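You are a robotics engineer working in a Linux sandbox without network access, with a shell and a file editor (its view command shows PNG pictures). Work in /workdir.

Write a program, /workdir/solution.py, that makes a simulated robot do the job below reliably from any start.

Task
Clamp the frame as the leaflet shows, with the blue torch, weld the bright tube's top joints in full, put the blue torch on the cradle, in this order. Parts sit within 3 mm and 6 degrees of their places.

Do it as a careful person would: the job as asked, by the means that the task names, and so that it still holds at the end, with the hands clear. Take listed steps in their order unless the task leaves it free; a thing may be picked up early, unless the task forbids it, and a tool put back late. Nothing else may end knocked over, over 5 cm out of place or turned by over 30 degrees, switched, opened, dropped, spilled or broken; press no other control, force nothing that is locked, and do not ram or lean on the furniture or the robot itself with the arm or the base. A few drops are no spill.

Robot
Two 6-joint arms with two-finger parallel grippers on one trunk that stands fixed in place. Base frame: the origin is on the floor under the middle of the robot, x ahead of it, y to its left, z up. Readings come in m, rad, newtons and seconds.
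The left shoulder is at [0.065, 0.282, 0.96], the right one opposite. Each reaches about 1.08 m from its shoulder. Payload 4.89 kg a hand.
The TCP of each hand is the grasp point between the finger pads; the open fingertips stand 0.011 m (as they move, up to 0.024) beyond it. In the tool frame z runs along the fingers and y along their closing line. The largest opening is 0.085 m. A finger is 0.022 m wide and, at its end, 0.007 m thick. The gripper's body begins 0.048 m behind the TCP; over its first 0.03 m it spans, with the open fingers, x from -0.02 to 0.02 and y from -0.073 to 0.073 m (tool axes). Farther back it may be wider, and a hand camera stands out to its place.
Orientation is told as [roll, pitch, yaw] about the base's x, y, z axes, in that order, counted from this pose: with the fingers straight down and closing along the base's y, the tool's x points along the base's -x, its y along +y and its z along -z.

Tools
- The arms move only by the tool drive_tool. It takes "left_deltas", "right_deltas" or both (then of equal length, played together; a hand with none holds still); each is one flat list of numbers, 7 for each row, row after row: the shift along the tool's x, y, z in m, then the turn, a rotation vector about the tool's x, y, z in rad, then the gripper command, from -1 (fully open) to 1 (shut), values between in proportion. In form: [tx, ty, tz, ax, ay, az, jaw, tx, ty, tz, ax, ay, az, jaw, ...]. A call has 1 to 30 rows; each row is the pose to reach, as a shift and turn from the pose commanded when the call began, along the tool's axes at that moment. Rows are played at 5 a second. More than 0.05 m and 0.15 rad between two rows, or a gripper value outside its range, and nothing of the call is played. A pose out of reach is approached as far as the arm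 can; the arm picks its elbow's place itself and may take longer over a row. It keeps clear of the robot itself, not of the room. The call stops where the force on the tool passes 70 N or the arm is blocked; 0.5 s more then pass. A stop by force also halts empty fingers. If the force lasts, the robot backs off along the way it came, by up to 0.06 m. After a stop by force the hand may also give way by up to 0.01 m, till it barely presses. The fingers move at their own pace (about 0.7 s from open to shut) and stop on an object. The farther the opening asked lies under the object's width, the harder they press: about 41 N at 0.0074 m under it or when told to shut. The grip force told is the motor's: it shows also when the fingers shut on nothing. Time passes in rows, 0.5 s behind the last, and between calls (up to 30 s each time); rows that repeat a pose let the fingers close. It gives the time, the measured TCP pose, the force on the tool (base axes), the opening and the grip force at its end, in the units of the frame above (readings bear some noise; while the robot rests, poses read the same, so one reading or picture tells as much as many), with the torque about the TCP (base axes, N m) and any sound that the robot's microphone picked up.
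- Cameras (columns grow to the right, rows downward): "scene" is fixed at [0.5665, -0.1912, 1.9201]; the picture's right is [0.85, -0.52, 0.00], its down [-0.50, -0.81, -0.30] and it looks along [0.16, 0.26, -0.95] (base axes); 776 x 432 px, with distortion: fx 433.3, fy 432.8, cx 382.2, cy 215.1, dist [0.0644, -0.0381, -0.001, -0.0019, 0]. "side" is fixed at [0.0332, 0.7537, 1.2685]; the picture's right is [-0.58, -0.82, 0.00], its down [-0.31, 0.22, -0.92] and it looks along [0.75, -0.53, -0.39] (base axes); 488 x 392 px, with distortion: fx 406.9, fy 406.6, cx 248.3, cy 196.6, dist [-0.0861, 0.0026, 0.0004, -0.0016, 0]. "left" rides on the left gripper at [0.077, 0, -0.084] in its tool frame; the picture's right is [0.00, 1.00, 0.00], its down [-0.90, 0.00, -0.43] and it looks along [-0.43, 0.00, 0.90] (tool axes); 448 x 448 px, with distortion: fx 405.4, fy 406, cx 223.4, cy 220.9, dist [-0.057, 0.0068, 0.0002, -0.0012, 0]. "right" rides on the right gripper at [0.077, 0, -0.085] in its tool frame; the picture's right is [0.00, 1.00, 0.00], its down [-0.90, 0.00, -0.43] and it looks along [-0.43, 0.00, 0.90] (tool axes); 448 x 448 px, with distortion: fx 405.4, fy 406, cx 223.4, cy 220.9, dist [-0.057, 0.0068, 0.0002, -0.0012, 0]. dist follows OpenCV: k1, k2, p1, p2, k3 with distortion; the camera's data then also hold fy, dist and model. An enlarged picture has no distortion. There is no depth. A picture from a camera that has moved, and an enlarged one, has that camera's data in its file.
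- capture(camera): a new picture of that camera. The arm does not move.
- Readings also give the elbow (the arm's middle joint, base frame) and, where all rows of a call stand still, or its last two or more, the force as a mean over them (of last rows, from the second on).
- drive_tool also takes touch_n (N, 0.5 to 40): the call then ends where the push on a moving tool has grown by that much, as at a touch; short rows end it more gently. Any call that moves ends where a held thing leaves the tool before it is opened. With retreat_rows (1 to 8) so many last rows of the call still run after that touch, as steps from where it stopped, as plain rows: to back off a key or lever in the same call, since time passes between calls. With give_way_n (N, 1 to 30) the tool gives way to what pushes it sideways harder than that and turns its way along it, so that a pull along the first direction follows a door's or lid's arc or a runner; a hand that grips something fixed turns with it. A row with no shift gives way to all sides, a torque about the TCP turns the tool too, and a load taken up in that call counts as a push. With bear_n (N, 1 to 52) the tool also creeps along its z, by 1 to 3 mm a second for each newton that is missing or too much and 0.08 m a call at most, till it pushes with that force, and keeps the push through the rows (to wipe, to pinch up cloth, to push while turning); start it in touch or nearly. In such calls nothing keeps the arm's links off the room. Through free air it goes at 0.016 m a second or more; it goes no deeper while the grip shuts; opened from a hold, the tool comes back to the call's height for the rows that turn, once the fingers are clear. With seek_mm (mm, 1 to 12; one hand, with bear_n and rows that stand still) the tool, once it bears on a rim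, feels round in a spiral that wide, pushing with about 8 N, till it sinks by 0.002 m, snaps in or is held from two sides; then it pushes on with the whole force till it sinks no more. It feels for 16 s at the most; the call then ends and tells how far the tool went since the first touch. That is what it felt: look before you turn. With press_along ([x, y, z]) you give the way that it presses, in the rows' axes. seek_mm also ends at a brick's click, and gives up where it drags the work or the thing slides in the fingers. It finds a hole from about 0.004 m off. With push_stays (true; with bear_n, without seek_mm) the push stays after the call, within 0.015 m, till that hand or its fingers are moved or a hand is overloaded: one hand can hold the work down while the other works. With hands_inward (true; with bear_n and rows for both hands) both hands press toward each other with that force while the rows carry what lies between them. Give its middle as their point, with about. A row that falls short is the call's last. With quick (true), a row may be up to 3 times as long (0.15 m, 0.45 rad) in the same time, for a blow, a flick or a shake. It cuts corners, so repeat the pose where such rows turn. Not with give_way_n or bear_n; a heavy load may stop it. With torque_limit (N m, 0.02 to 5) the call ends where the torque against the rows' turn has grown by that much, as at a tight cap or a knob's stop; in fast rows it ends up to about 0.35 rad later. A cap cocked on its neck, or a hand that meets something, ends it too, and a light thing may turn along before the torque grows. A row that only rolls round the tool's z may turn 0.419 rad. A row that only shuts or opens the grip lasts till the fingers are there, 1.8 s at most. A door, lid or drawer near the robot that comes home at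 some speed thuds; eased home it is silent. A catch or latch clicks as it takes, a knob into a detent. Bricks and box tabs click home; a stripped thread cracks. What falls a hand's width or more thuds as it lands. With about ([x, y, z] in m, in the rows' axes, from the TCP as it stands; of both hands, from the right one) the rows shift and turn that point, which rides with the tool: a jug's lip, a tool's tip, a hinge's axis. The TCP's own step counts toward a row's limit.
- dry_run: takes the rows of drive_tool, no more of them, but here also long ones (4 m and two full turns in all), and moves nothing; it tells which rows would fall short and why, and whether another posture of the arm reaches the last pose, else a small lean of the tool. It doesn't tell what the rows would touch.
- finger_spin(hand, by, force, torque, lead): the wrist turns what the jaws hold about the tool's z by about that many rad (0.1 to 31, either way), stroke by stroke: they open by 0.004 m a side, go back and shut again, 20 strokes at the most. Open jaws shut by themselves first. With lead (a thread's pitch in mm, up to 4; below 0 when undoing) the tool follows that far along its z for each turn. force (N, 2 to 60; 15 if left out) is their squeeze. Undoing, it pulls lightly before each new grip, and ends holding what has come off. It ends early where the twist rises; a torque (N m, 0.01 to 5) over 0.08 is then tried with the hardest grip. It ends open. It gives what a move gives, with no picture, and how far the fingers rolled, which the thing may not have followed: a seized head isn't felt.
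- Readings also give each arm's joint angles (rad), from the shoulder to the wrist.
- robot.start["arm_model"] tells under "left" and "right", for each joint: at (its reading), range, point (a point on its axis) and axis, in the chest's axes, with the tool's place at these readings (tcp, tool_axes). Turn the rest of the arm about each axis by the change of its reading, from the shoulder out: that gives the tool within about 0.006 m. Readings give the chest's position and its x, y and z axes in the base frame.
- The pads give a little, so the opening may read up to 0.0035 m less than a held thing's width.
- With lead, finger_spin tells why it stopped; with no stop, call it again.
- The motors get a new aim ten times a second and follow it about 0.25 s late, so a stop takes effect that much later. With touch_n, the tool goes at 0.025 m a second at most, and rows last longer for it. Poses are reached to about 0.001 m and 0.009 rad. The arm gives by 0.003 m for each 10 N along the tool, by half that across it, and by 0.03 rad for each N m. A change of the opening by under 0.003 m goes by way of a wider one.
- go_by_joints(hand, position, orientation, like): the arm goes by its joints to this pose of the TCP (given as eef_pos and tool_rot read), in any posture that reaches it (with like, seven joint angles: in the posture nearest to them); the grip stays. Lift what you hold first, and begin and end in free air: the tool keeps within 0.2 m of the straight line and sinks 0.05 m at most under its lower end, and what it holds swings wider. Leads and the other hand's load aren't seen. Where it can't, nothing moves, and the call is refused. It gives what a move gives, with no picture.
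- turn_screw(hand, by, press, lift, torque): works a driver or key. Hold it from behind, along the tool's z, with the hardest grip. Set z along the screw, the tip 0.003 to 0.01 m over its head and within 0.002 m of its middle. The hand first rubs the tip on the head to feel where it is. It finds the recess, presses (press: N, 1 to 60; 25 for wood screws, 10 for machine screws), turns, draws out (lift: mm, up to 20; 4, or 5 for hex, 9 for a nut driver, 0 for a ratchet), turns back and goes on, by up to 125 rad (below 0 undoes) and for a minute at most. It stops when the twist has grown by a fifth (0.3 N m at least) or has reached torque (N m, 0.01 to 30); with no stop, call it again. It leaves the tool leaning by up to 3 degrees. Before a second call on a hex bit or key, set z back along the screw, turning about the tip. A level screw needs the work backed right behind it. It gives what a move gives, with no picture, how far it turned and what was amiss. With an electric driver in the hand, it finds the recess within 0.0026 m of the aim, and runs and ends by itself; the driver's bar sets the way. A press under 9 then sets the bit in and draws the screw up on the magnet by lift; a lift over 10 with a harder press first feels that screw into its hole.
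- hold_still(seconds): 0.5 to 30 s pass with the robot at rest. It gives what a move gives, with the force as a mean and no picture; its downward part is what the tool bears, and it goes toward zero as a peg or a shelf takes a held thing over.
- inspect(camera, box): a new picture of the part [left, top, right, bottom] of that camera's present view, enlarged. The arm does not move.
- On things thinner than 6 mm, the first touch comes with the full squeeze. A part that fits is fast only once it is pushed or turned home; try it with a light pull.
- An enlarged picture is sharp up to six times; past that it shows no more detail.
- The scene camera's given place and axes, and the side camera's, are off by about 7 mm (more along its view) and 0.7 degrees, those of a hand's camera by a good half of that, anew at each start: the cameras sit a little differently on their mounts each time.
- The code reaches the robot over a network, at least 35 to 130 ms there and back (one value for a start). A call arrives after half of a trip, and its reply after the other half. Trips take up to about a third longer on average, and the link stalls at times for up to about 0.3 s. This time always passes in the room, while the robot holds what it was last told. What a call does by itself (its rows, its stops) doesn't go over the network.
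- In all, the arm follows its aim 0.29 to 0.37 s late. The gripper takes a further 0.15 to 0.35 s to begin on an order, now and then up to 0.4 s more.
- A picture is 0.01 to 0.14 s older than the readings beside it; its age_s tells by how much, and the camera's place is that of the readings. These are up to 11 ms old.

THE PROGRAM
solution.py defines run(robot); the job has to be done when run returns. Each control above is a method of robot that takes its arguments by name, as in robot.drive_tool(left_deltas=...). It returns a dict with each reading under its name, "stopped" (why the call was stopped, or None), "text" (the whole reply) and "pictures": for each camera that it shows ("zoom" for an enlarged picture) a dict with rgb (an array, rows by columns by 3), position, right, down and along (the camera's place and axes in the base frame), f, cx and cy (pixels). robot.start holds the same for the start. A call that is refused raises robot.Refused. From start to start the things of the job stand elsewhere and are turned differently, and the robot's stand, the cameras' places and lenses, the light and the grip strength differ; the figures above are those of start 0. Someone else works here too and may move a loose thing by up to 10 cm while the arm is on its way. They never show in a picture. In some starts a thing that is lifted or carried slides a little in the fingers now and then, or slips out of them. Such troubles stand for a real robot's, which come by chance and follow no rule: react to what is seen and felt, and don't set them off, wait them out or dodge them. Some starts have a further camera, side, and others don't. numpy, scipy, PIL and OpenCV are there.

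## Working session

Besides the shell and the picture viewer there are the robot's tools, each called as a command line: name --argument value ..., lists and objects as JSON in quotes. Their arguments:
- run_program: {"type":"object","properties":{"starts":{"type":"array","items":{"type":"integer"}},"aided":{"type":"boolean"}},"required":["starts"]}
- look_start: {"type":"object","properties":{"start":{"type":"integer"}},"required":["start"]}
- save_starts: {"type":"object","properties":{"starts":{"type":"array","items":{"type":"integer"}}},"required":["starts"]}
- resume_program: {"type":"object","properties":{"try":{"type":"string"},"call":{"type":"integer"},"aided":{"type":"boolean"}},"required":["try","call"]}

Start 0 reads:
t: 0.0
left_eef_pos: [0.5761, 0.3041, 1.0996]
left_tool_rot: [0.0, 0.0, 0.0]
left_ft_force: [0.1, -0.3, -0.1]
left_wrist_torque: [-0.03, 0.0, -0.04]
left_opening: 0.0854
left_grip_force: 0.1
left_joint angles: [-0.035, 0.052, 0.0, 1.628, 1.681, 1.571, -0.035]
left_elbow: [0.0794, 0.4111, 1.3838]
right_eef_pos: [0.582, -0.155, 1.074]
right_tool_rot: [0.0, 0.0, 0.0]
right_ft_force: [0.7, -0.4, 0.0]
right_wrist_torque: [0.01, 0.01, -0.02]
right_opening: 0.0852
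right_grip_force: 0.0
right_joint angles: [0.239, 0.195, 0.0, 1.531, 1.726, 1.571, 0.237]
right_elbow: [0.1389, -0.3967, 1.3792]
chest position: [-0.0001, -0.0, 0.9601]
chest axes: [[1.0, 0.0, 0.0], [0.0, 1.0, 0.0], [0.0, 0.0, 1.0]]
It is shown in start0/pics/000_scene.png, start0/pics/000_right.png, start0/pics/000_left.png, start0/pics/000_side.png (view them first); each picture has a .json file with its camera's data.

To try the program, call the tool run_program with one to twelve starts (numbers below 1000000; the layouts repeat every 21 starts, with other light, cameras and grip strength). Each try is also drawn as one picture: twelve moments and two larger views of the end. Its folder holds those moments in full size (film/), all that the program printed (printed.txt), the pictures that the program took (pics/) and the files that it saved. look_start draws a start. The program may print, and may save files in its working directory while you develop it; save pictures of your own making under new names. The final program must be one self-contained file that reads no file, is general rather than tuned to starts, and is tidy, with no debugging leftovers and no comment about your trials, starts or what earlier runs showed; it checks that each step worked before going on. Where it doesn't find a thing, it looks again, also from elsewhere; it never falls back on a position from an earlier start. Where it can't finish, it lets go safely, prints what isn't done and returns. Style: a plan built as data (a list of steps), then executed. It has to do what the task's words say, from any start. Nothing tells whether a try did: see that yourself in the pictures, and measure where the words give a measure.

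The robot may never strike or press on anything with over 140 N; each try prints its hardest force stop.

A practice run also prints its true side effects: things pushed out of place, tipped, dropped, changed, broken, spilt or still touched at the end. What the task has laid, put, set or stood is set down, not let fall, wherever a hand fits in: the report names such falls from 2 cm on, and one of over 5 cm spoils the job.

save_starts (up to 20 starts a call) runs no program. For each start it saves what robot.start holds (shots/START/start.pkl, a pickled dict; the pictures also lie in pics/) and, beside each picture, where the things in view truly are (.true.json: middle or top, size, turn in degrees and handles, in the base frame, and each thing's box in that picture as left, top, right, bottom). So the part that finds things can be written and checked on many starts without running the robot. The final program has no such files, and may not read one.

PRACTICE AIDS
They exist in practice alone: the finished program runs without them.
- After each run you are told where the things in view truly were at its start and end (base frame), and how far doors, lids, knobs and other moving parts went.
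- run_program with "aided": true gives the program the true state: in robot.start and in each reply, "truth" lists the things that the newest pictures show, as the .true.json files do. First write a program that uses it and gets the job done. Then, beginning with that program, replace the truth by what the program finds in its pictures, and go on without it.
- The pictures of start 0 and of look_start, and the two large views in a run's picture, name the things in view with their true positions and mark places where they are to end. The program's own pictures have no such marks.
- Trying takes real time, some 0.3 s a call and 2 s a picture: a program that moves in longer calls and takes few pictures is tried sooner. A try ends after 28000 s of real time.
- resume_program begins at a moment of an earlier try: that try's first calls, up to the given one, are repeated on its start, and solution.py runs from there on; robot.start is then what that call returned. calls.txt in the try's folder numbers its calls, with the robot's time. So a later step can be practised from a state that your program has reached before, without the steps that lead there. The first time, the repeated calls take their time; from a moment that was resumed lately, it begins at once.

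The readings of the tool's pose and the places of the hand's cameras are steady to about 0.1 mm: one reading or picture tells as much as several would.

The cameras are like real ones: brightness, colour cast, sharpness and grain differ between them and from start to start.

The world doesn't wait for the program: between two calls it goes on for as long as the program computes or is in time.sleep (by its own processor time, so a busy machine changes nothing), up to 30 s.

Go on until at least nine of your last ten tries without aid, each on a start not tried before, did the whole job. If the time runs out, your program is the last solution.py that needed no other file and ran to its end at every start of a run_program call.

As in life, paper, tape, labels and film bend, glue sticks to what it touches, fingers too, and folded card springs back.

```bash
cd /workdir; ls -laR . | head -60; cat start0/pics/*.json; nproc; free -g
```

```text
.:
total 16
drwxr-xr-x  4 agent agent 4096 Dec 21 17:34 .
drwxr-xr-x 22 root  root  4096 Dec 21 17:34 ..
drwxr-xr-x  2 agent agent 4096 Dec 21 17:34 pics
drwxr-xr-x  3 agent agent 4096 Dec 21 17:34 start0

./pics:
total 8
drwxr-xr-x 2 agent agent 4096 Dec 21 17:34 .
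drwxr-xr-x 4 agent agent 4096 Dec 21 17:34 ..

./start0:
total 12
drwxr-xr-x 3 agent agent 4096 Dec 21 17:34 .
drwxr-xr-x 4 agent agent 4096 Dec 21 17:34 ..
drwxr-xr-x 2 agent agent 4096 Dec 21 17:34 pics

./start0/pics:
total 1208
drwxr-xr-x 2 agent agent   4096 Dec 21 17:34 .
drwxr-xr-x 3 agent agent   4096 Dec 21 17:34 ..
-rw-r--r-- 1 agent agent    275 Jan  1  1970 000_left.json
-rw-r--r-- 1 agent agent 238733 Jan  1  1970 000_left.png
-rw-r--r-- 1 agent agent    276 Jan  1  1970 000_right.json
-rw-r--r-- 1 agent agent 226314 Jan  1  1970 000_right.png
-rw-r--r-- 1 agent agent    278 Jan  1  1970 000_scene.json
-rw-r--r-- 1 agent agent 471555 Jan  1  1970 000_scene.png
-rw-r--r-- 1 agent agent    277 Jan  1  1970 000_side.json
-rw-r--r-- 1 agent agent 263539 Jan  1  1970 000_side.png
{"position": [0.4996, 0.3043, 1.1837], "right": [-0.0001, 1.0, -0.0006], "down": [0.9023, 0.0003, 0.4313], "along": [0.4313, -0.0005, -0.9023], "f": 405.4, "cx": 223.4, "cy": 220.9, "fy": 406.0, "dist": [-0.057, 0.0068, 0.0002, -0.0012, 0], "model": "radial", "age_s": 0.037}{"position": [0.5055, -0.1548, 1.1587], "right": [-0.0001, 1.0, -0.0001], "down": [0.9026, 0.0002, 0.4306], "along": [0.4306, -0.0001, -0.9026], "f": 405.4, "cx": 223.4, "cy": 220.9, "fy": 406.0, "dist": [-0.057, 0.0068, 0.0002, -0.0012, 0], "model": "radial", "age_s": 0.027}{"position": [0.5665, -0.1912, 1.9201], "right": [0.8537, -0.5208, 0.0], "down": [-0.4964, -0.8136, -0.3027], "along": [0.1577, 0.2584, -0.9531], "f": 433.3, "cx": 382.2, "cy": 215.1, "fy": 432.8, "dist": [0.0644, -0.0381, -0.001, -0.0019, 0], "model": "radial", "age_s": 0.024}{"position": [0.0332, 0.7537, 1.2685], "right": [-0.5767, -0.817, 0.0], "down": [-0.3149, 0.2223, -0.9227], "along": [0.7538, -0.5321, -0.3854], "f": 406.9, "cx": 248.3, "cy":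 196.6, "fy": 406.6, "dist": [-0.0861, 0.0026, 0.0004, -0.0016, 0], "model": "radial", "age_s": 0.043}2
               total        used        free      shared  buff/cache   available
Mem:               3           0           3           0           0           3
Swap:              0           0           0
```

View /workdir/start0/pics/000_scene.png

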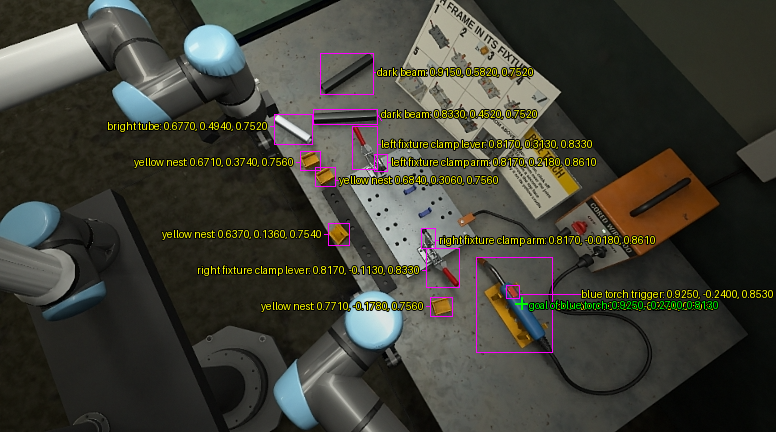

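View /workdir/start0/pics/000_right.png

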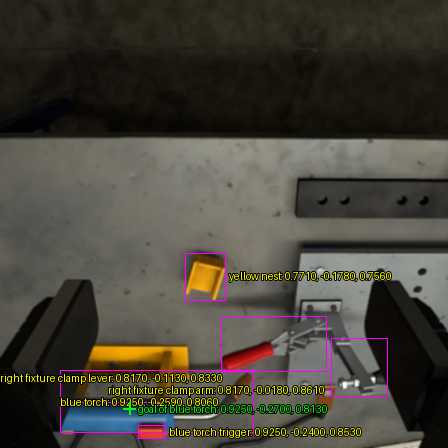

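View /workdir/start0/pics/000_left.png

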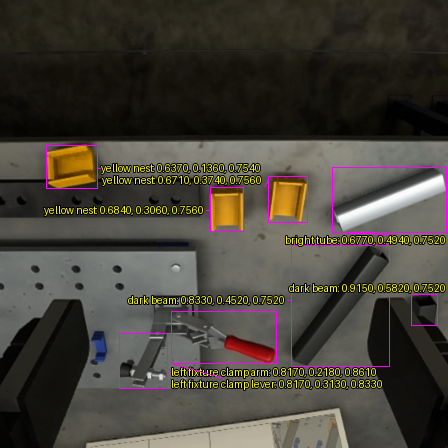

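View /workdir/start0/pics/000_side.png

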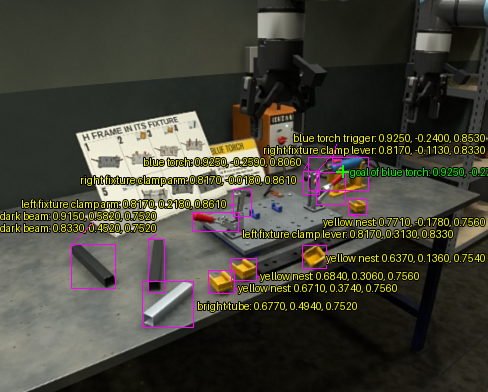

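```bash
cd /workdir; cat > solution.py <<'E'
import numpy as np, cv2, pickle
def run(robot):
    s=robot.start
    print({k:(v if k not in('pictures',) else list(v)) for k,v in s.items()})
    for cam,box in [('scene',[390,0,570,150]),('scene',[480,110,600,230]),('scene',[540,140,730,290]),('scene',[320,120,490,300]),('scene',[460,240,580,370]),('side',[70,105,220,205]),('side',[190,130,280,200]),('side',[180,170,340,290]),('side',[290,140,390,220])]:
        r=robot.inspect(camera=cam,box=box)
        print(r['text'], {k:v for k,v in r['pictures']['zoom'].items() if k!='rgb'}, r['pictures']['zoom']['rgb'].shape)
E
```

```text
(no output)
```

run_program --starts '[0]' --aided true

```text
start 0: the program ran to its end; ended at 1 s after 9 calls; force stops 0; side effects: none; picture: runs/001_start0/film.png
truly, at the start (base frame, m): yellow nest middle [0.671, 0.374, 0.756], turned -94.0 degrees; yellow nest middle [0.637, 0.136, 0.754], turned 10.0 degrees; yellow nest middle [0.684, 0.306, 0.756], turned -89.0 degrees; yellow nest middle [0.771, -0.178, 0.756], turned -105.0 degrees; dark beam middle [0.833, 0.452, 0.752], turned 153.0 degrees; dark beam middle [0.915, 0.582, 0.752], turned -172.0 degrees; bright tube middle [0.677, 0.494, 0.752], turned 114.0 degrees; blue torch middle [0.925, -0.259, 0.806], turned -90.0 degrees; cradle top [0.925, -0.27, 0.813], turned -90.0 degrees; right fixture clamp lever middle [0.817, -0.113, 0.833], turned to 60.0 degrees (shut 0.0, open 60.0); right fixture clamp arm middle [0.817, -0.018, 0.861], turned to 80.0 degrees (shut -2.0, open 82.0); left fixture clamp arm middle [0.817, 0.218, 0.861], turned to 80.0 degrees (shut -2.0, open 82.0); left fixture clamp lever middle [0.817, 0.313, 0.833], turned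 to 60.0 degrees (shut 0.0, open 60.0); blue torch trigger middle [0.925, -0.24, 0.853], slid to -0.0 (shut 0.0, open 0.005)
truly, at the end (base frame, m): yellow nest middle [0.671, 0.374, 0.756], turned -94.0 degrees; yellow nest middle [0.637, 0.136, 0.754], turned 10.0 degrees; yellow nest middle [0.684, 0.306, 0.756], turned -89.0 degrees; yellow nest middle [0.771, -0.178, 0.756], turned -105.0 degrees; dark beam middle [0.833, 0.452, 0.752], turned 153.0 degrees; dark beam middle [0.915, 0.582, 0.752], turned -172.0 degrees; bright tube middle [0.677, 0.494, 0.752], turned 114.0 degrees; blue torch middle [0.925, -0.259, 0.806], turned -90.0 degrees; cradle top [0.925, -0.27, 0.813], turned -90.0 degrees; right fixture clamp lever middle [0.817, -0.113, 0.833], turned to 60.0 degrees (shut 0.0, open 60.0); right fixture clamp arm middle [0.817, -0.018, 0.861], turned to 80.0 degrees (shut -2.0, open 82.0); left fixture clamp arm middle [0.817, 0.218, 0.861], turned to 80.0 degrees (shut -2.0, open 82.0); left fixture clamp lever middle [0.817, 0.313, 0.833], turned to 60.0 degrees (shut 0.0, open 60.0); blue torch trigger middle [0.925, -0.24, 0.853], slid to -0.0 (shut 0.0, open 0.005)
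truly, parts that move: right fixture clamp lever turns from 0 (shut) to 60 (open) degrees: 60 at the start, 60 to 60 on the way, 60 at the end; right fixture clamp arm turns from -2 (shut) to 82 (open) degrees: 80 at the start, 80 to 80 on the way, 80 at the end; left fixture clamp arm turns from -2 (shut) to 82 (open) degrees: 80 at the start, 80 to 80 on the way, 80 at the end; left fixture clamp lever turns from 0 (shut) to 60 (open) degrees: 60 at the start, 60 to 60 on the way, 60 at the end; blue torch trigger slides from 0 (shut) to 5 (open) mm: -0 at the start, -0 to -0 on the way, -0 at the end
 -0.3027]), 'along': array([ 0.1577,  0.2584, -0.9531]), 'f': 1278.5, 'cx': 102.0, 'cy': 626.0, 'age_s': 0.033} (436, 776, 3)
3.65 times; it has an f, cx and cy of its own {'position': array([ 0.5665, -0.1912,  1.9201]), 'right': array([ 0.8537, -0.5208,  0.    ]), 'down': array([-0.4964, -0.8136, -0.3027]), 'along': array([ 0.1577,  0.2584, -0.9531]), 'f': 1581.7, 'cx': -183.0, 'cy': 381.5, 'age_s': 0.033} (436, 776, 3)
2.93 times; it has an f, cx and cy of its own {'position': array([ 0.5665, -0.1912,  1.9201]), 'right': array([ 0.8537, -0.5208,  0.    ]), 'down': array([-0.4964, -0.8136, -0.3027]), 'along': array([ 0.1577,  0.2584, -0.9531]), 'f': 1268.1, 'cx': -339.9, 'cy': 218.0, 'age_s': 0.033} (436, 776, 3)
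2.43 times; it has an f, cx and cy of its own {'position': array([ 0.5665, -0.1912,  1.9201]), 'right': array([ 0.8537, -0.5208,  0.    ]), 'down': array([-0.4964, -0.8136, -0.3027]), 'along': array([ 0.1577,  0.2584, -0.9531]), 'f': 1051.2, 'cx': 332.7, 'cy': 230.1, 'age_s': 0.043} (436, 776, 3)
3.38 times; it has an f, cx and cy of its own {'position': array([ 0.5665, -0.1912,  1.9201]), 'right': array([ 0.8537, -0.5208,  0.    ]), 'down': array([-0.4964, -0.8136, -0.3027]), 'along': array([ 0.1577,  0.2584, -0.9531]), 'f': 1463.7, 'cx': -73.9, 'cy': -83.9, 'age_s': 0.033} (436, 776, 3)
3.18 times; it has an f, cx and cy of its own {'position': array([0.0332, 0.7537, 1.2685]), 'right': array([-0.5767, -0.817 ,  0.    ]), 'down': array([-0.3149,  0.2223, -0.9227]), 'along': array([ 0.7538, -0.5321, -0.3854]), 'f': 1293.4, 'cx': 577.8, 'cy': 331.0, 'age_s': 0.052} (392, 488, 3)
5.40 times; it has an f, cx and cy of its own {'position': array([0.0332, 0.7537, 1.2685]), 'right': array([-0.5767, -0.817 ,  0.    ]), 'down': array([-0.3149,  0.2223, -0.9227]), 'along': array([ 0.7538, -0.5321, -0.3854]), 'f': 2197.9, 'cx': 315.8, 'cy': 367.3, 'age_s': 0.029} (392, 488, 3)
3.02 times; it has an f, cx and cy of its own {'position': array([0.0332, 0.7537, 1.2685]), 'right': array([-0.5767, -0.817 ,  0.    ]), 'down': array([-0.3149,  0.2223, -0.9227]), 'along': array([ 0.7538, -0.5321, -0.3854]), 'f': 1230.6, 'cx': 207.5, 'cy': 93.6, 'age_s': 0.029} (392, 488, 3)
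4.78 times; it has an f, cx and cy of its own {'position': array([0.0332, 0.7537, 1.2685]), 'right': array([-0.5767, -0.817 ,  0.    ]), 'down': array([-0.3149,  0.2223, -0.9227]), 'along': array([ 0.7538, -0.5321, -0.3854]), 'f': 1946.6, 'cx': -200.0, 'cy': 276.5, 'age_s': 0.052} (392, 488, 3)
```

save_starts --starts '[0,1,2,3,4,5,6,7,8,9]'

```text
shots/0: start.pkl, pics/000_scene.true.json, pics/000_right.true.json, pics/000_left.true.json, pics/000_side.true.json
shots/1: start.pkl, pics/000_scene.true.json, pics/000_right.true.json, pics/000_left.true.json, pics/000_side.true.json
shots/2: start.pkl, pics/000_scene.true.json, pics/000_right.true.json, pics/000_left.true.json, pics/000_side.true.json
shots/3: start.pkl, pics/000_scene.true.json, pics/000_right.true.json, pics/000_left.true.json, pics/000_side.true.json
shots/4: start.pkl, pics/000_scene.true.json, pics/000_right.true.json, pics/000_left.true.json, pics/000_side.true.json
shots/5: start.pkl, pics/000_scene.true.json, pics/000_right.true.json, pics/000_left.true.json, pics/000_side.true.json
shots/6: start.pkl, pics/000_scene.true.json, pics/000_right.true.json, pics/000_left.true.json, pics/000_side.true.json
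shots/7: start.pkl, pics/000_scene.true.json, pics/000_right.true.json, pics/000_left.true.json, pics/000_side.true.json
shots/8: start.pkl, pics/000_scene.true.json, pics/000_right.true.json, pics/000_left.true.json, pics/000_side.true.json
shots/9: start.pkl, pics/000_scene.true.json, pics/000_right.true.json, pics/000_left.true.json, pics/000_side.true.json
```

```bash
cd /workdir; ls -R runs/001_start0; cat runs/001_start0/printed.txt | head -c 7000; cat shots/0/pics/000_scene.true.json
```

```text
runs/001_start0:
calls.txt
film
film.png
pics
printed.txt
solution.py

runs/001_start0/film:
00_0s.png
01_0s.png
02_0s.png
03_0s.png
04_0s.png
05_0s.png
06_1s.png
07_1s.png
08_1s.png
09_1s.png
10_1s.png
11_1s.png

runs/001_start0/pics:
000_left.json
000_left.png
000_right.json
000_right.png
000_scene.json
000_scene.png
000_side.json
000_side.png
001_zoom.json
001_zoom.png
002_zoom.json
002_zoom.png
003_zoom.json
003_zoom.png
004_zoom.json
004_zoom.png
005_zoom.json
005_zoom.png
006_zoom.json
006_zoom.png
007_zoom.json
007_zoom.png
008_zoom.json
008_zoom.png
009_zoom.json
009_zoom.png
{'stopped': None, 'text': 't: 0.0\nleft_eef_pos: [0.5761, 0.3041, 1.0996]\nleft_tool_rot: [0.0, 0.0, 0.0]\nleft_ft_force: [0.1, -0.3, -0.1]\nleft_wrist_torque: [-0.03, 0.0, -0.04]\nleft_opening: 0.0854\nleft_grip_force: 0.1\nleft_joint angles: [-0.035, 0.052, 0.0, 1.628, 1.681, 1.571, -0.035]\nleft_elbow: [0.0794, 0.4111, 1.3838]\nright_eef_pos: [0.582, -0.155, 1.074]\nright_tool_rot: [0.0, 0.0, 0.0]\nright_ft_force: [0.7, -0.4, 0.0]\nright_wrist_torque: [0.01, 0.01, -0.02]\nright_opening: 0.0852\nright_grip_force: 0.0\nright_joint angles: [0.239, 0.195, 0.0, 1.531, 1.726, 1.571, 0.237]\nright_elbow: [0.1389, -0.3967, 1.3792]\nchest position: [-0.0001, -0.0, 0.9601]\nchest axes: [[1.0, 0.0,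 0.0], [0.0, 1.0, 0.0], [0.0, 0.0, 1.0]]', 't': 0.0, 'left_eef_pos': [0.5761, 0.3041, 1.0996], 'left_tool_rot': [0.0, 0.0, 0.0], 'left_ft_force': [0.1, -0.3, -0.1], 'left_wrist_torque': [-0.03, 0.0, -0.04], 'left_opening': 0.0854, 'left_grip_force': 0.1, 'left_joint angles': [-0.035, 0.052, 0.0, 1.628, 1.681, 1.571, -0.035], 'left_elbow': [0.0794, 0.4111, 1.3838], 'right_eef_pos': [0.582, -0.155, 1.074], 'right_tool_rot': [0.0, 0.0, 0.0], 'right_ft_force': [0.7, -0.4, 0.0], 'right_wrist_torque': [0.01, 0.01, -0.02], 'right_opening': 0.0852, 'right_grip_force': 0.0, 'right_joint angles': [0.239, 0.195, 0.0, 1.531, 1.726, 1.571, 0.237], 'right_elbow': [0.1389, -0.3967, 1.3792], 'chest position': [-0.0001, -0.0, 0.9601], 'chest axes': [[1.0, 0.0, 0.0], [0.0, 1.0, 0.0], [0.0, 0.0, 1.0]], 'truth': [{'name': 'yellow nest', 'centre': [0.671, 0.374, 0.756], 'size': [0.036, 0.046, 0.031], 'yaw': -94.0, 'tilt': 0, 'foot_top_z': [0.74, 0.771]}, {'name': 'yellow nest', 'centre': [0.637, 0.136, 0.754], 'size': [0.036, 0.046, 0.031], 'yaw': 10.0, 'tilt': 36, 'foot_top_z': [0.731, 0.778]}, {'name': 'yellow nest', 'centre': [0.684, 0.306, 0.756], 'size': [0.036, 0.046, 0.031], 'yaw': -89.0, 'tilt': 0, 'foot_top_z': [0.74, 0.771]}, {'name': 'yellow nest', 'centre': [0.771, -0.178, 0.756], 'size': [0.036, 0.046, 0.031], 'yaw': -105.0, 'tilt': 0, 'foot_top_z': [0.74, 0.771]}, {'name': 'dark beam', 'centre': [0.833, 0.452, 0.752], 'size': [0.19, 0.025, 0.025], 'yaw': 153.0, 'tilt': 0, 'foot_top_z': [0.74, 0.765]}, {'name': 'dark beam', 'centre': [0.915, 0.582, 0.752], 'size': [0.19, 0.025, 0.025], 'yaw': -172.0, 'tilt': 0, 'foot_top_z': [0.74, 0.765]}, {'name': 'bright tube', 'centre': [0.677, 0.494, 0.752], 'size': [0.123, 0.025, 0.025], 'yaw': 114.0, 'tilt': 0, 'foot_top_z': [0.74, 0.765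]}, {'name': 'blue torch', 'centre': [0.925, -0.259, 0.806], 'size': [0.283, 0.034, 0.082], 'yaw': -90.0, 'tilt': 0, 'foot_top_z': [0.765, 0.847]}, {'name': 'cradle', 'top': [0.925, -0.27, 0.813], 'size': [0.32, 0.06], 'yaw': -90.0}, {'name': 'right fixture clamp lever', 'centre': [0.817, -0.113, 0.833], 'handles': [[0.817, -0.134, 0.844]], 'moves': 'turns', 'axis': [1.0, 0.0, 0.0], 'pivot': [0.817, -0.049, 0.799], 'now': 60.0, 'shut_open': [0.0, 60.0]}, {'name': 'right fixture clamp arm', 'centre': [0.817, -0.018, 0.861], 'moves': 'turns', 'axis': [1.0, 0.0, 0.0], 'pivot': [0.817, -0.027, 0.825], 'now': 80.0, 'shut_open': [-2.0, 82.0]}, {'name': 'left fixture clamp arm', 'centre': [0.817, 0.218, 0.861], 'moves': 'turns', 'axis': [-1.0, 0.0, 0.0], 'pivot': [0.817, 0.227, 0.825], 'now': 80.0, 'shut_open': [-2.0, 82.0]}, {'name': 'left fixture clamp lever', 'centre': [0.817, 0.313, 0.833], 'handles': [[0.817, 0.334, 0.844]], 'moves': 'turns', 'axis': [-1.0, 0.0, 0.0], 'pivot': [0.817, 0.249, 0.799], 'now': 60.0, 'shut_open': [0.0, 60.0]}, {'name': 'blue torch trigger', 'centre': [0.925, -0.24, 0.853], 'moves': 'slides', 'axis': [0.0, 0.0, -1.0], 'now': -0.0, 'shut_open': [0.0, 0.005]}], 'pictures': ['scene', 'right', 'left', 'side'], 'arm_model': {'left': {'at': [-0.03526, 0.05166, 0.0, 1.62892, 1.68093, 1.57045, -0.03508], 'range': [[-2.96706, 2.96706], [-1.65806, 1.95477], [0.0, 0.0], [0.03491, 2.86234], [-1.15192, 4.76475], [-2.96706, 2.96706], [-3.05433, 3.05433]], 'point': [[0.06, 0.42, 0.0], [0.0649, 0.2821, 0.0], [0.0649, 0.2821, 0.0], [0.0822, 0.4138, 0.4244], [0.4716, 0.4275, 0.3815], [0.4761, 0.3006, 0.3815], [0.576, 0.3041, 0.2815]], 'axis': [[0.0, 0.0, -1.0], [-0.0353, 0.9994, 0.0], [0.0, 0.0, 0.0], [-0.0353, 0.9994, 0.0], [0.0353, -0.9994, 0.0], [0.9994, 0.0353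, 0.0003], [-0.0003, 0.0003, 1.0]], 'slides': [False, False, False, False, False, False, False], 'tcp': [0.5761, 0.3041, 0.1395], 'tool_axes': [[-1.0, -0.0002, -0.0003], [-0.0002, 1.0, -0.0003], [0.0003, -0.0003, -1.0]]}, 'right': {'at': [0.23841, 0.19548, 0.0, 1.53118, 1.72631, 1.5701, 0.23824], 'range': [[-2.96706, 2.96706], [-1.65806, 1.95477], [0.0, 0.0], [0.03491, 2.86234], [-1.15192, 4.76475], [-2.96706, 2.96706], [-3.05433, 3.05433]], 'point': [[0.06, -0.42, 0.0], [0.0274, -0.2859, 0.0], [0.0274, -0.2859, 0.0], [0.1386, -0.3937, 0.4169], [0.5149, -0.3022, 0.3561], [0.4849, -0.1788, 0.3561], [0.582, -0.1551, 0.256]], 'axis': [[0.0, 0.0, 1.0], [-0.2362, 0.9717, 0.0], [0.0, 0.0, 0.0], [-0.2362, 0.9717, 0.0], [0.2362, -0.9717, 0.0], [-0.9717, -0.2362, 0.0003], [-0.0004, 0.0006, -1.0]], 'slides': [False, False, False, False, False, False, False], 'tcp': [0.582, -0.1551, 0.114], 'tool_axes': [[-1.0, -0.0002, 0.0004], [-0.0002, 1.0, 0.0006], [-0.0004, 0.0006, -1.0]]}}}
2.95 times; it has an f, cx and cy of its own {'position': array([ 0.5665, -0.1912,  1.9201]), 'right': array([ 0.8537, -0.5208,  0.    ]), 'down': array([-0.4964, -0.8136, -0.3027]), 'along': array([ 0.1577,  0.2584, -0.9531]), 'f': 1278.5, 'cx': 102.0, 'cy': 626.0, 'age_s': 0.033} (436, 776, 3)
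3.65 times; it has an f, cx and cy of its own {'position': array([ 0.5665, -0.1912,  1.9201]), 'right': array([ 0.8537, -0.5208,  0.    ]), 'down': array([-0.4964, -0.8136, -0.3027]), 'along': array([ 0.1577,  0.2584, -0.9531]), 'f': 1581.7, 'cx': -183.0, 'cy': 381.5, 'age_s': 0.033} (436, 776, 3)
2.93 times; it has an f, cx and cy of its own {'position': array([ 0.5665, -0.1912,  1.9201]), 'right': array([ 0.8537, -0.5208,  0.    ]), 'down': array([-0.4964, -0.8136, -0.3027]), 'along': array([ 0.1577,  0.2584, -0.9531]), 'f': 1268.1, 'cx': -339.9, 'cy': 218.0, 'age_s': 0.033} (436, 776, 3)
2.43 times; it has an f, cx and cy of its own {'position': array([ 0.5665, -0.1912,  1.9201]), 'right': array([ 0.8537, -0.5208,  0.    ]), 'down': array([-0.4964, -0.8136, -0.3027]), 'along': array([ 0.1577,  0.2584, -0.9531]), 'f': 1051.2, 'cx': 332.7, 'cy': 230.1, 'age_s': 0.043} (436, 776, 3)
3.38 times; it has an f, cx and cy of its own {'position': array([ 0.5665, -0.1912,  1.9201]), 'right': array([ 0.8537, -0.5208,  0.    ]), 'down': array([-0.4964, -0.8136, -0.3027]), 'along': array([ 0.1577,  0.2584, -0.9531]), 'f': 1463.7, 'cx': -73.9, 'cy': -83.9, 'age_s': 0.033} (436, 776, 3)
3.18 times; it has an f, cx and cy of its own {'position': array([0.0332, 0.7537, 1.2685]), 'right': array([-0.5767, -0.817 ,  0.    ]), 'down': array([-0.3149,  0.2223, -0.9227]), 'along': array([ 0.7538, -0.5321, -0.3854]{"time_s": 0.0, "things": [{"name": "yellow nest", "centre": [0.671, 0.374, 0.756], "size": [0.036, 0.046, 0.031], "yaw": -94.0, "tilt": 0, "foot_top_z": [0.74, 0.771], "box": [300, 151, 320, 170]}, {"name": "yellow nest", "centre": [0.637, 0.136, 0.754], "size": [0.036, 0.046, 0.031], "yaw": 10.0, "tilt": 36, "foot_top_z": [0.731, 0.778], "box": [328, 223, 349, 245]}, {"name": "yellow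 nest", "centre": [0.684, 0.306, 0.756], "size": [0.036, 0.046, 0.031], "yaw": -89.0, "tilt": 0, "foot_top_z": [0.74, 0.771], "box": [315, 167, 335, 186]}, {"name": "yellow nest", "centre": [0.771, -0.178, 0.756], "size": [0.036, 0.046, 0.031], "yaw": -105.0, "tilt": 0, "foot_top_z": [0.74, 0.771], "box": [430, 297, 452, 316]}, {"name": "dark beam", "centre": [0.833, 0.452, 0.752], "size": [0.19, 0.025, 0.025], "yaw": 153.0, "tilt": 0, "foot_top_z": [0.74, 0.765], "box": [313, 109, 377, 124]}, {"name": "dark beam", "centre": [0.915, 0.582, 0.752], "size": [0.19, 0.025, 0.025], "yaw": -172.0, "tilt": 0, "foot_top_z": [0.74, 0.765], "box": [320, 53, 373, 94]}, {"name": "bright tube", "centre": [0.677, 0.494, 0.752], "size": [0.123, 0.025, 0.025], "yaw": 114.0, "tilt": 0, "foot_top_z": [0.74, 0.765], "box": [274, 114, 312, 144]}, {"name": "blue torch", "centre": [0.925, -0.259, 0.806], "size": [0.283, 0.034, 0.082], "yaw": -90.0, "tilt": 0, "foot_top_z": [0.765, 0.847], "box": [476, 257, 552, 352]}, {"name": "cradle", "top": [0.925, -0.27, 0.813], "size": [0.32, 0.06], "yaw": -90.0}, {"name": "right fixture clamp lever", "centre": [0.817, -0.113, 0.833], "handles": [[0.817, -0.134, 0.844]], "moves": "turns", "axis": [1.0, 0.0, 0.0], "pivot": [0.817, -0.049, 0.799], "now": 60.0, "shut_open": [0.0, 60.0], "box": [426, 248, 459, 287]}, {"name": "right fixture clamp arm", "centre": [0.817, -0.018, 0.861], "moves": "turns", "axis": [1.0, 0.0, 0.0], "pivot": [0.817, -0.027, 0.825], "now": 80.0, "shut_open": [-2.0, 82.0], "box": [421, 228, 435, 248]}, {"name": "left fixture clamp arm", "centre": [0.817, 0.218, 0.861], "moves": "turns", "axis": [-1.0, 0.0, 0.0], "pivot": [0.817, 0.227, 0.825], "now": 80.0, "shut_open": [-2.0, 82.0], "box": [374, 154, 387, 171]}, {"name": "left fixture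 clamp lever", "centre": [0.817, 0.313, 0.833], "handles": [[0.817, 0.334, 0.844]], "moves": "turns", "axis": [-1.0, 0.0, 0.0], "pivot": [0.817, 0.249, 0.799], "now": 60.0, "shut_open": [0.0, 60.0], "box": [352, 126, 377, 169]}, {"name": "blue torch trigger", "centre": [0.925, -0.24, 0.853], "moves": "slides", "axis": [0.0, 0.0, -1.0], "now": -0.0, "shut_open": [0.0, 0.005], "box": [506, 285, 519, 298]}]}
```

View /workdir/runs/001_start0/pics/001_zoom.png

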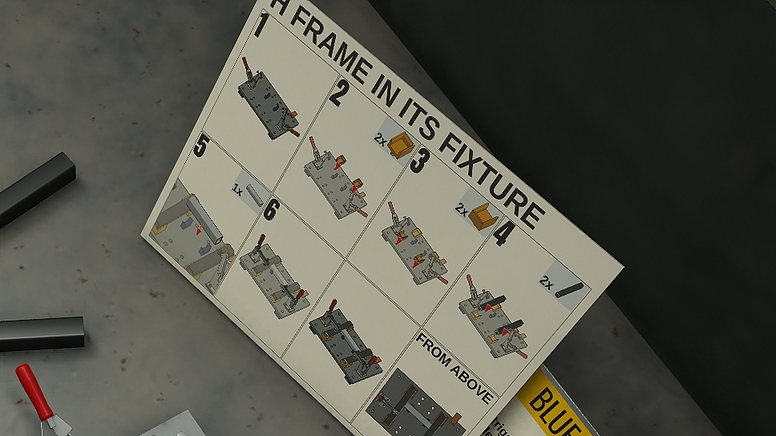

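View /workdir/runs/001_start0/pics/002_zoom.png

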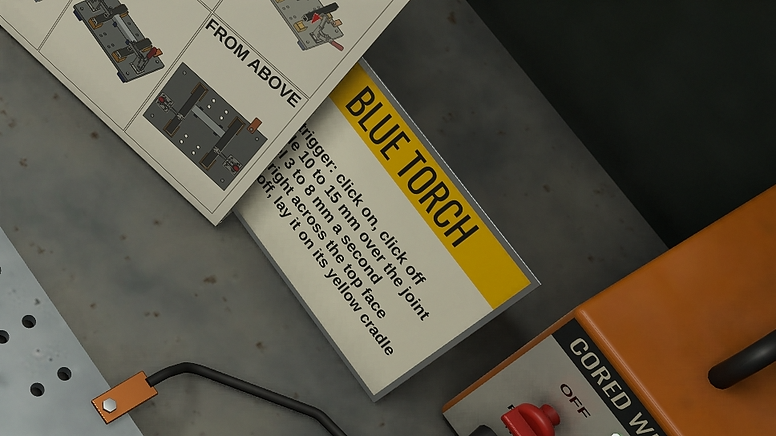

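View /workdir/runs/001_start0/pics/003_zoom.png

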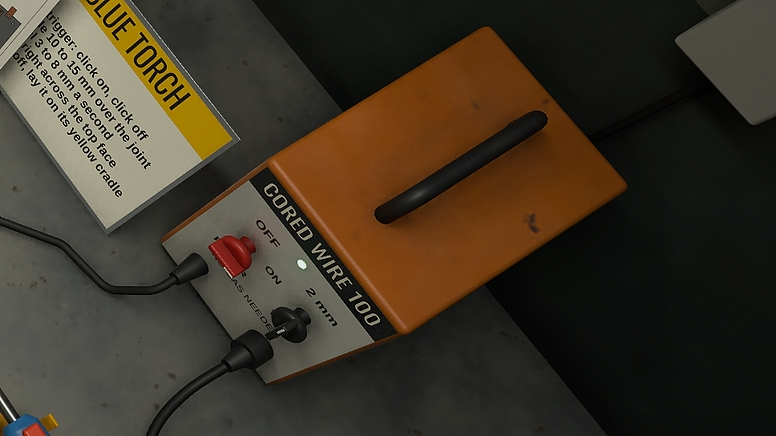

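View /workdir/runs/001_start0/pics/004_zoom.png

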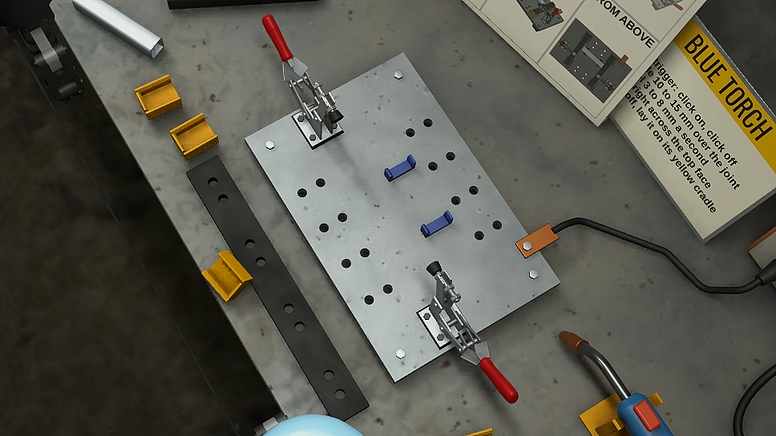

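View /workdir/runs/001_start0/pics/005_zoom.png

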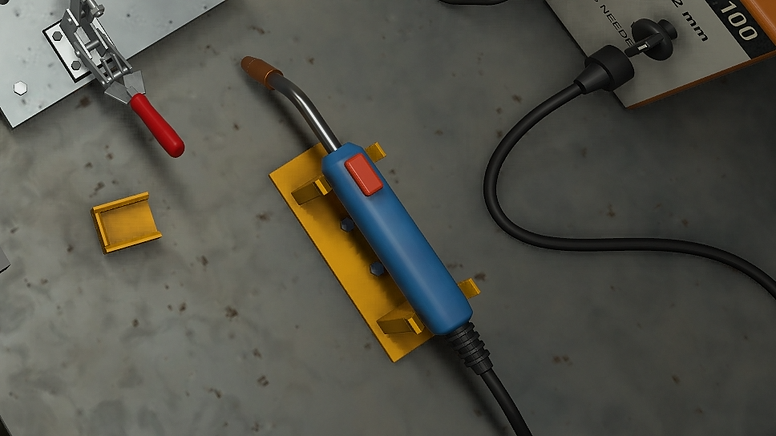

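View /workdir/runs/001_start0/pics/006_zoom.png

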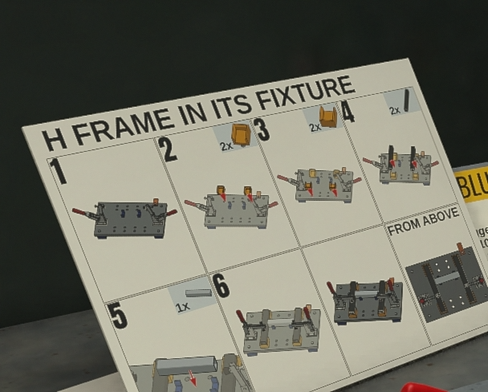

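View /workdir/runs/001_start0/pics/008_zoom.png

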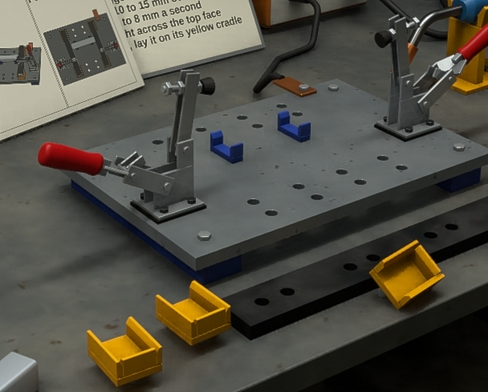

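```bash
cd /workdir; cat > tools_montage.py <<'E'
import sys, cv2, numpy as np
def montage(files,out,cols=2,scale=1.0):
    ims=[cv2.imread(f) for f in files]
    h=max(i.shape[0] for i in ims); w=max(i.shape[1] for i in ims)
    rows=(len(ims)+cols-1)//cols
    M=np.zeros((rows*h,cols*w,3),np.uint8)
    for k,i in enumerate(ims):
        r,c=divmod(k,cols); M[r*h:r*h+i.shape[0],c*w:c*w+i.shape[1]]=i
    if scale!=1: M=cv2.resize(M,None,fx=scale,fy=scale,interpolation=cv2.INTER_AREA if scale<1 else cv2.INTER_CUBIC)
    cv2.imwrite(out,M)
if __name__=='__main__':
    montage(sys.argv[4:],sys.argv[1],int(sys.argv[2]),float(sys.argv[3]))
E
python3 tools_montage.py m1.png 2 1 shots/{1,2,3,4,5,6}/pics/000_scene.png
python3 - <<'E'
import pickle,json
for s in range(10):
    st=pickle.load(open(f'shots/{s}/start.pkl','rb'))
    print('==',s,list(st['pictures']),st['left_eef_pos'],st['right_eef_pos'],st['chest position'],st['pictures']['scene']['position'],st['pictures']['scene']['rgb'].shape,st['pictures']['left']['rgb'].shape,st['pictures']['left']['f'])
    seen=set()
    for c in st['pictures']:
        for t in json.load(open(f'shots/{s}/pics/000_{c}.true.json'))['things']:
            k=(t['name'],tuple(t.get('centre',t.get('top'))))
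            if k in seen: continue
            seen.add(k)
            if 'arm' in t['name'] or 'trigger' in t['name']: continue
            print('  ',t['name'],t.get('centre',t.get('top')),t.get('size',''),t.get('yaw',''),t.get('tilt',''),t.get('pivot',''),t.get('axis',''))
E
```

```text
== 0 ['scene', 'right', 'left', 'side'] [0.5761, 0.3041, 1.0996] [0.582, -0.155, 1.074] [-0.0001, -0.0, 0.9601] [ 0.5665 -0.1912  1.9201] (432, 776, 3) (448, 448, 3) 405.4
   yellow nest [0.671, 0.374, 0.756] [0.036, 0.046, 0.031] -94.0 0  
   yellow nest [0.637, 0.136, 0.754] [0.036, 0.046, 0.031] 10.0 36  
   yellow nest [0.684, 0.306, 0.756] [0.036, 0.046, 0.031] -89.0 0  
   yellow nest [0.771, -0.178, 0.756] [0.036, 0.046, 0.031] -105.0 0  
   dark beam [0.833, 0.452, 0.752] [0.19, 0.025, 0.025] 153.0 0  
   dark beam [0.915, 0.582, 0.752] [0.19, 0.025, 0.025] -172.0 0  
   bright tube [0.677, 0.494, 0.752] [0.123, 0.025, 0.025] 114.0 0  
   blue torch [0.925, -0.259, 0.806] [0.283, 0.034, 0.082] -90.0 0  
   cradle [0.925, -0.27, 0.813] [0.32, 0.06] -90.0   
   right fixture clamp lever [0.817, -0.113, 0.833]    [0.817, -0.049, 0.799] [1.0, 0.0, 0.0]
   left fixture clamp lever [0.817, 0.313, 0.833]    [0.817, 0.249, 0.799] [-1.0, 0.0, 0.0]
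== 1 ['scene', 'right', 'left', 'side'] [0.6477, 0.25, 1.0986] [0.6052, -0.1954, 1.1009] [0.0, 0.0, 0.9599] [0.5965 0.3484 1.9218] (432, 776, 3) (448, 448, 3) 405.4
   yellow nest [0.695, 0.396, 0.756] [0.036, 0.046, 0.031] -89.0 0  
   yellow nest [0.639, 0.084, 0.757] [0.036, 0.046, 0.031] 57.0 4  
   yellow nest [0.712, -0.031, 0.756] [0.036, 0.046, 0.031] 0.0 7  
   yellow nest [0.743, -0.314, 0.756] [0.036, 0.046, 0.031] -1.0 0  
   dark beam [0.928, 0.328, 0.752] [0.19, 0.025, 0.025] 160.0 0  
   dark beam [0.905, 0.523, 0.752] [0.19, 0.025, 0.025] 135.0 0  
   bright tube [0.739, 0.291, 0.752] [0.123, 0.025, 0.025] 122.0 0  
   blue torch [0.925, -0.309, 0.806] [0.283, 0.034, 0.082] -90.0 0  
   cradle [0.925, -0.32, 0.813] [0.32, 0.06] -90.0   
   left fixture clamp lever [0.817, 0.263, 0.833]    [0.817, 0.199, 0.799] [-1.0, 0.0, 0.0]
   right fixture clamp lever [0.817, -0.163, 0.833]    [0.817, -0.099, 0.799] [1.0, 0.0, 0.0]
== 2 ['scene', 'right', 'left', 'side'] [0.5485, 0.1161, 1.0596] [0.6473, -0.354, 1.0994] [0.0, 0.0001, 0.9599] [ 0.7802 -0.1644  1.9305] (432, 776, 3) (448, 448, 3) 405.4
   yellow nest [0.683, 0.018, 0.754] [0.036, 0.046, 0.031] 12.0 36  
   yellow nest [0.819, -0.346, 0.756] [0.036, 0.046, 0.031] 41.0 0  
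   yellow nest [0.909, -0.31, 0.756] [0.036, 0.046, 0.031] -100.0 0  
   yellow nest [1.036, -0.203, 0.756] [0.036, 0.046, 0.031] -64.0 0  
   dark beam [0.912, 0.247, 0.752] [0.19, 0.025, 0.025] 167.0 0  
   dark beam [0.95, 0.322, 0.752] [0.19, 0.025, 0.025] 1.0 0  
   bright tube [0.946, 0.421, 0.752] [0.123, 0.025, 0.025] 0.0 0  
   blue torch [0.975, -0.409, 0.806] [0.283, 0.034, 0.082] -90.0 0  
   cradle [0.975, -0.42, 0.813] [0.32, 0.06] -90.0   
   right fixture clamp lever [0.867, -0.263, 0.833]    [0.867, -0.199, 0.799] [1.0, 0.0, 0.0]
   left fixture clamp lever [0.867, 0.163, 0.833]    [0.867, 0.099, 0.799] [-1.0, 0.0, 0.0]
== 3 ['scene', 'right', 'left', 'side'] [0.5998, 0.1443, 1.0224] [0.646, -0.4396, 1.0339] [-0.0002, -0.0001, 0.9599] [ 0.5274 -0.0084  1.935 ] (432, 776, 3) (448, 448, 3) 405.4
   yellow nest [0.65, 0.198, 0.754] [0.036, 0.046, 0.031] 61.0 36  
   yellow nest [0.634, -0.073, 0.754] [0.036, 0.046, 0.031] 37.0 36  
   yellow nest [0.755, -0.37, 0.756] [0.036, 0.046, 0.031] -172.0 0  
   yellow nest [0.846, -0.257, 0.756] [0.036, 0.046, 0.031] -93.0 0  
   dark beam [0.884, 0.282, 0.752] [0.19, 0.025, 0.025] 167.0 0  
   dark beam [0.84, 0.445, 0.752] [0.19, 0.025, 0.025] -68.0 0  
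   bright tube [0.734, 0.322, 0.752] [0.123, 0.025, 0.025] 103.0 0  
   blue torch [0.925, -0.359, 0.806] [0.283, 0.034, 0.082] -90.0 0  
   cradle [0.925, -0.37, 0.813] [0.32, 0.06] -90.0   
   left fixture clamp lever [0.817, 0.213, 0.833]    [0.817, 0.149, 0.799] [-1.0, 0.0, 0.0]
   right fixture clamp lever [0.817, -0.213, 0.833]    [0.817, -0.149, 0.799] [1.0, 0.0, 0.0]
== 4 ['scene', 'right', 'left', 'side'] [0.5491, 0.1127, 1.0268] [0.5761, -0.3736, 1.0187] [0.0, 0.0001, 0.9599] [ 0.4171 -0.0999  2.2661] (432, 776, 3) (448, 448, 3) 405.4
   yellow nest [0.676, 0.082, 0.757] [0.036, 0.046, 0.031] 0.0 0  
   yellow nest [1.022, -0.085, 0.756] [0.036, 0.046, 0.031] -18.0 0  
   yellow nest [0.631, -0.165, 0.754] [0.036, 0.046, 0.031] -162.0 36  
   yellow nest [0.719, -0.39, 0.756] [0.036, 0.046, 0.031] 72.0 0  
   dark beam [1.038, 0.201, 0.752] [0.19, 0.025, 0.025] 94.0 0  
   dark beam [0.831, 0.142, 0.752] [0.19, 0.025, 0.025] -180.0 0  
   bright tube [0.69, 0.192, 0.752] [0.123, 0.025, 0.025] -172.0 0  
   blue torch [0.925, -0.409, 0.806] [0.283, 0.034, 0.082] -90.0 0  
   cradle [0.925, -0.42, 0.813] [0.32, 0.06] -90.0   
   right fixture clamp lever [0.817, -0.263, 0.833]    [0.817, -0.199, 0.799] [1.0, 0.0, 0.0]
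   left fixture clamp lever [0.817, 0.163, 0.833]    [0.817, 0.099, 0.799] [-1.0, 0.0, 0.0]
== 5 ['scene', 'right', 'left', 'side'] [0.5822, 0.2366, 1.0939] [0.5817, -0.2664, 1.1061] [0.0002, 0.0, 0.9602] [0.6171 0.2228 1.9223] (432, 776, 3) (448, 448, 3) 405.4
   yellow nest [0.738, 0.28, 0.756] [0.036, 0.046, 0.031] 155.0 0  
   yellow nest [0.807, 0.339, 0.756] [0.036, 0.046, 0.031] -7.0 0  
   yellow nest [0.77, -0.17, 0.756] [0.036, 0.046, 0.031] -124.0 0  
   yellow nest [0.78, -0.369, 0.756] [0.036, 0.046, 0.031] -174.0 0  
   dark beam [0.847, 0.41, 0.752] [0.19, 0.025, 0.025] -177.0 0  
   dark beam [0.954, 0.264, 0.752] [0.19, 0.025, 0.025] -23.0 0  
   bright tube [0.99, 0.514, 0.752] [0.123, 0.025, 0.025] 23.0 0  
   blue torch [0.925, -0.309, 0.806] [0.283, 0.034, 0.082] -90.0 0  
   cradle [0.925, -0.32, 0.813] [0.32, 0.06] -90.0   
   left fixture clamp lever [0.817, 0.263, 0.833]    [0.817, 0.199, 0.799] [-1.0, 0.0, 0.0]
   right fixture clamp lever [0.817, -0.163, 0.833]    [0.817, -0.099, 0.799] [1.0, 0.0, 0.0]
== 6 ['scene', 'right', 'left', 'side'] [0.6185, 0.3606, 1.1082] [0.536, -0.1641, 1.0232] [0.0001, -0.0, 0.9601] [0.9195 0.1467 1.9534] (432, 776, 3) (448, 448, 3) 405.4
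   yellow nest [0.877, 0.407, 0.756] [0.036, 0.046, 0.031] 106.0 0  
   yellow nest [0.791, 0.303, 0.756] [0.036, 0.046, 0.031] -134.0 0  
   yellow nest [0.781, -0.186, 0.756] [0.036, 0.046, 0.031] 6.0 0  
   yellow nest [0.832, -0.111, 0.756] [0.036, 0.046, 0.031] 95.0 0  
   dark beam [0.915, 0.58, 0.752] [0.19, 0.025, 0.025] -171.0 0  
   dark beam [0.79, 0.486, 0.752] [0.19, 0.025, 0.025] 163.0 0  
   bright tube [0.745, 0.409, 0.752] [0.123, 0.025, 0.025] 5.0 0  
   blue torch [0.925, -0.259, 0.806] [0.283, 0.034, 0.082] -90.0 0  
   cradle [0.925, -0.27, 0.813] [0.32, 0.06] -90.0   
   left fixture clamp lever [0.817, 0.313, 0.833]    [0.817, 0.249, 0.799] [-1.0, 0.0, 0.0]
   right fixture clamp lever [0.817, -0.113, 0.833]    [0.817, -0.049, 0.799] [1.0, 0.0, 0.0]
== 7 ['scene', 'right', 'left', 'side'] [0.5883, 0.2268, 1.0875] [0.6475, -0.2501, 1.051] [-0.0002, 0.0002, 0.9599] [ 0.6638 -0.3532  1.9112] (432, 776, 3) (448, 448, 3) 405.4
   yellow nest [0.68, 0.191, 0.757] [0.036, 0.046, 0.031] -3.0 3  
   yellow nest [0.753, -0.205, 0.756] [0.036, 0.046, 0.031] 70.0 0  
   yellow nest [0.846, -0.263, 0.756] [0.036, 0.046, 0.031] 6.0 0  
   yellow nest [0.732, -0.297, 0.756] [0.036, 0.046, 0.031] 61.0 0  
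   dark beam [0.934, 0.477, 0.752] [0.19, 0.025, 0.025] 34.0 0  
   dark beam [0.84, 0.277, 0.752] [0.19, 0.025, 0.025] -108.0 0  
   bright tube [0.697, 0.319, 0.752] [0.123, 0.025, 0.025] -83.0 0  
   blue torch [0.925, -0.359, 0.806] [0.283, 0.034, 0.082] -90.0 0  
   cradle [0.925, -0.37, 0.813] [0.32, 0.06] -90.0   
   right fixture clamp lever [0.817, -0.213, 0.833]    [0.817, -0.149, 0.799] [1.0, 0.0, 0.0]
   left fixture clamp lever [0.817, 0.213, 0.833]    [0.817, 0.149, 0.799] [-1.0, 0.0, 0.0]
== 8 ['scene', 'right', 'left', 'side'] [0.6771, 0.321, 1.057] [0.6274, -0.2688, 1.0325] [0.0, 0.0, 0.9601] [ 0.5633 -0.1498  1.9009] (432, 776, 3) (448, 448, 3) 405.4
   yellow nest [0.895, 0.311, 0.756] [0.036, 0.046, 0.031] -116.0 0  
   yellow nest [0.632, 0.117, 0.756] [0.036, 0.046, 0.031] 7.0 0  
   yellow nest [0.705, -0.261, 0.756] [0.036, 0.046, 0.031] -126.0 0  
   yellow nest [0.789, -0.359, 0.756] [0.036, 0.046, 0.031] -6.0 0  
   dark beam [0.737, 0.354, 0.752] [0.19, 0.025, 0.025] -175.0 0  
   dark beam [0.844, 0.465, 0.752] [0.19, 0.025, 0.025] 143.0 0  
   bright tube [0.753, 0.252, 0.752] [0.123, 0.025, 0.025] -178.0 0  
   blue torch [0.925, -0.309, 0.806] [0.283, 0.034, 0.082] -90.0 0  
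   cradle [0.925, -0.32, 0.813] [0.32, 0.06] -90.0   
   left fixture clamp lever [0.817, 0.263, 0.833]    [0.817, 0.199, 0.799] [-1.0, 0.0, 0.0]
   right fixture clamp lever [0.817, -0.163, 0.833]    [0.817, -0.099, 0.799] [1.0, 0.0, 0.0]
== 9 ['scene', 'right', 'left', 'side'] [0.5248, 0.1968, 1.0592] [0.5004, -0.2522, 1.073] [0.0, 0.0001, 0.9599] [ 0.8854 -0.0076  1.9322] (432, 776, 3) (448, 448, 3) 405.4
   yellow nest [0.676, 0.232, 0.757] [0.036, 0.046, 0.031] 0.0 0  
   yellow nest [0.676, 0.142, 0.757] [0.036, 0.046, 0.031] 0.0 0  
   yellow nest [0.656, -0.232, 0.756] [0.036, 0.046, 0.031] -108.0 0  
   yellow nest [0.835, -0.19, 0.756] [0.036, 0.046, 0.031] 104.0 0  
   dark beam [0.905, 0.372, 0.752] [0.19, 0.025, 0.025] -156.0 0  
   dark beam [0.762, 0.513, 0.752] [0.19, 0.025, 0.025] 97.0 0  
   bright tube [0.72, 0.337, 0.752] [0.123, 0.025, 0.025] -159.0 0  
   blue torch [0.925, -0.259, 0.806] [0.283, 0.034, 0.082] -90.0 0  
   cradle [0.925, -0.27, 0.813] [0.32, 0.06] -90.0   
   left fixture clamp lever [0.817, 0.313, 0.833]    [0.817, 0.249, 0.799] [-1.0, 0.0, 0.0]
   right fixture clamp lever [0.817, -0.113, 0.833]    [0.817, -0.049, 0.799] [1.0, 0.0, 0.0]
```

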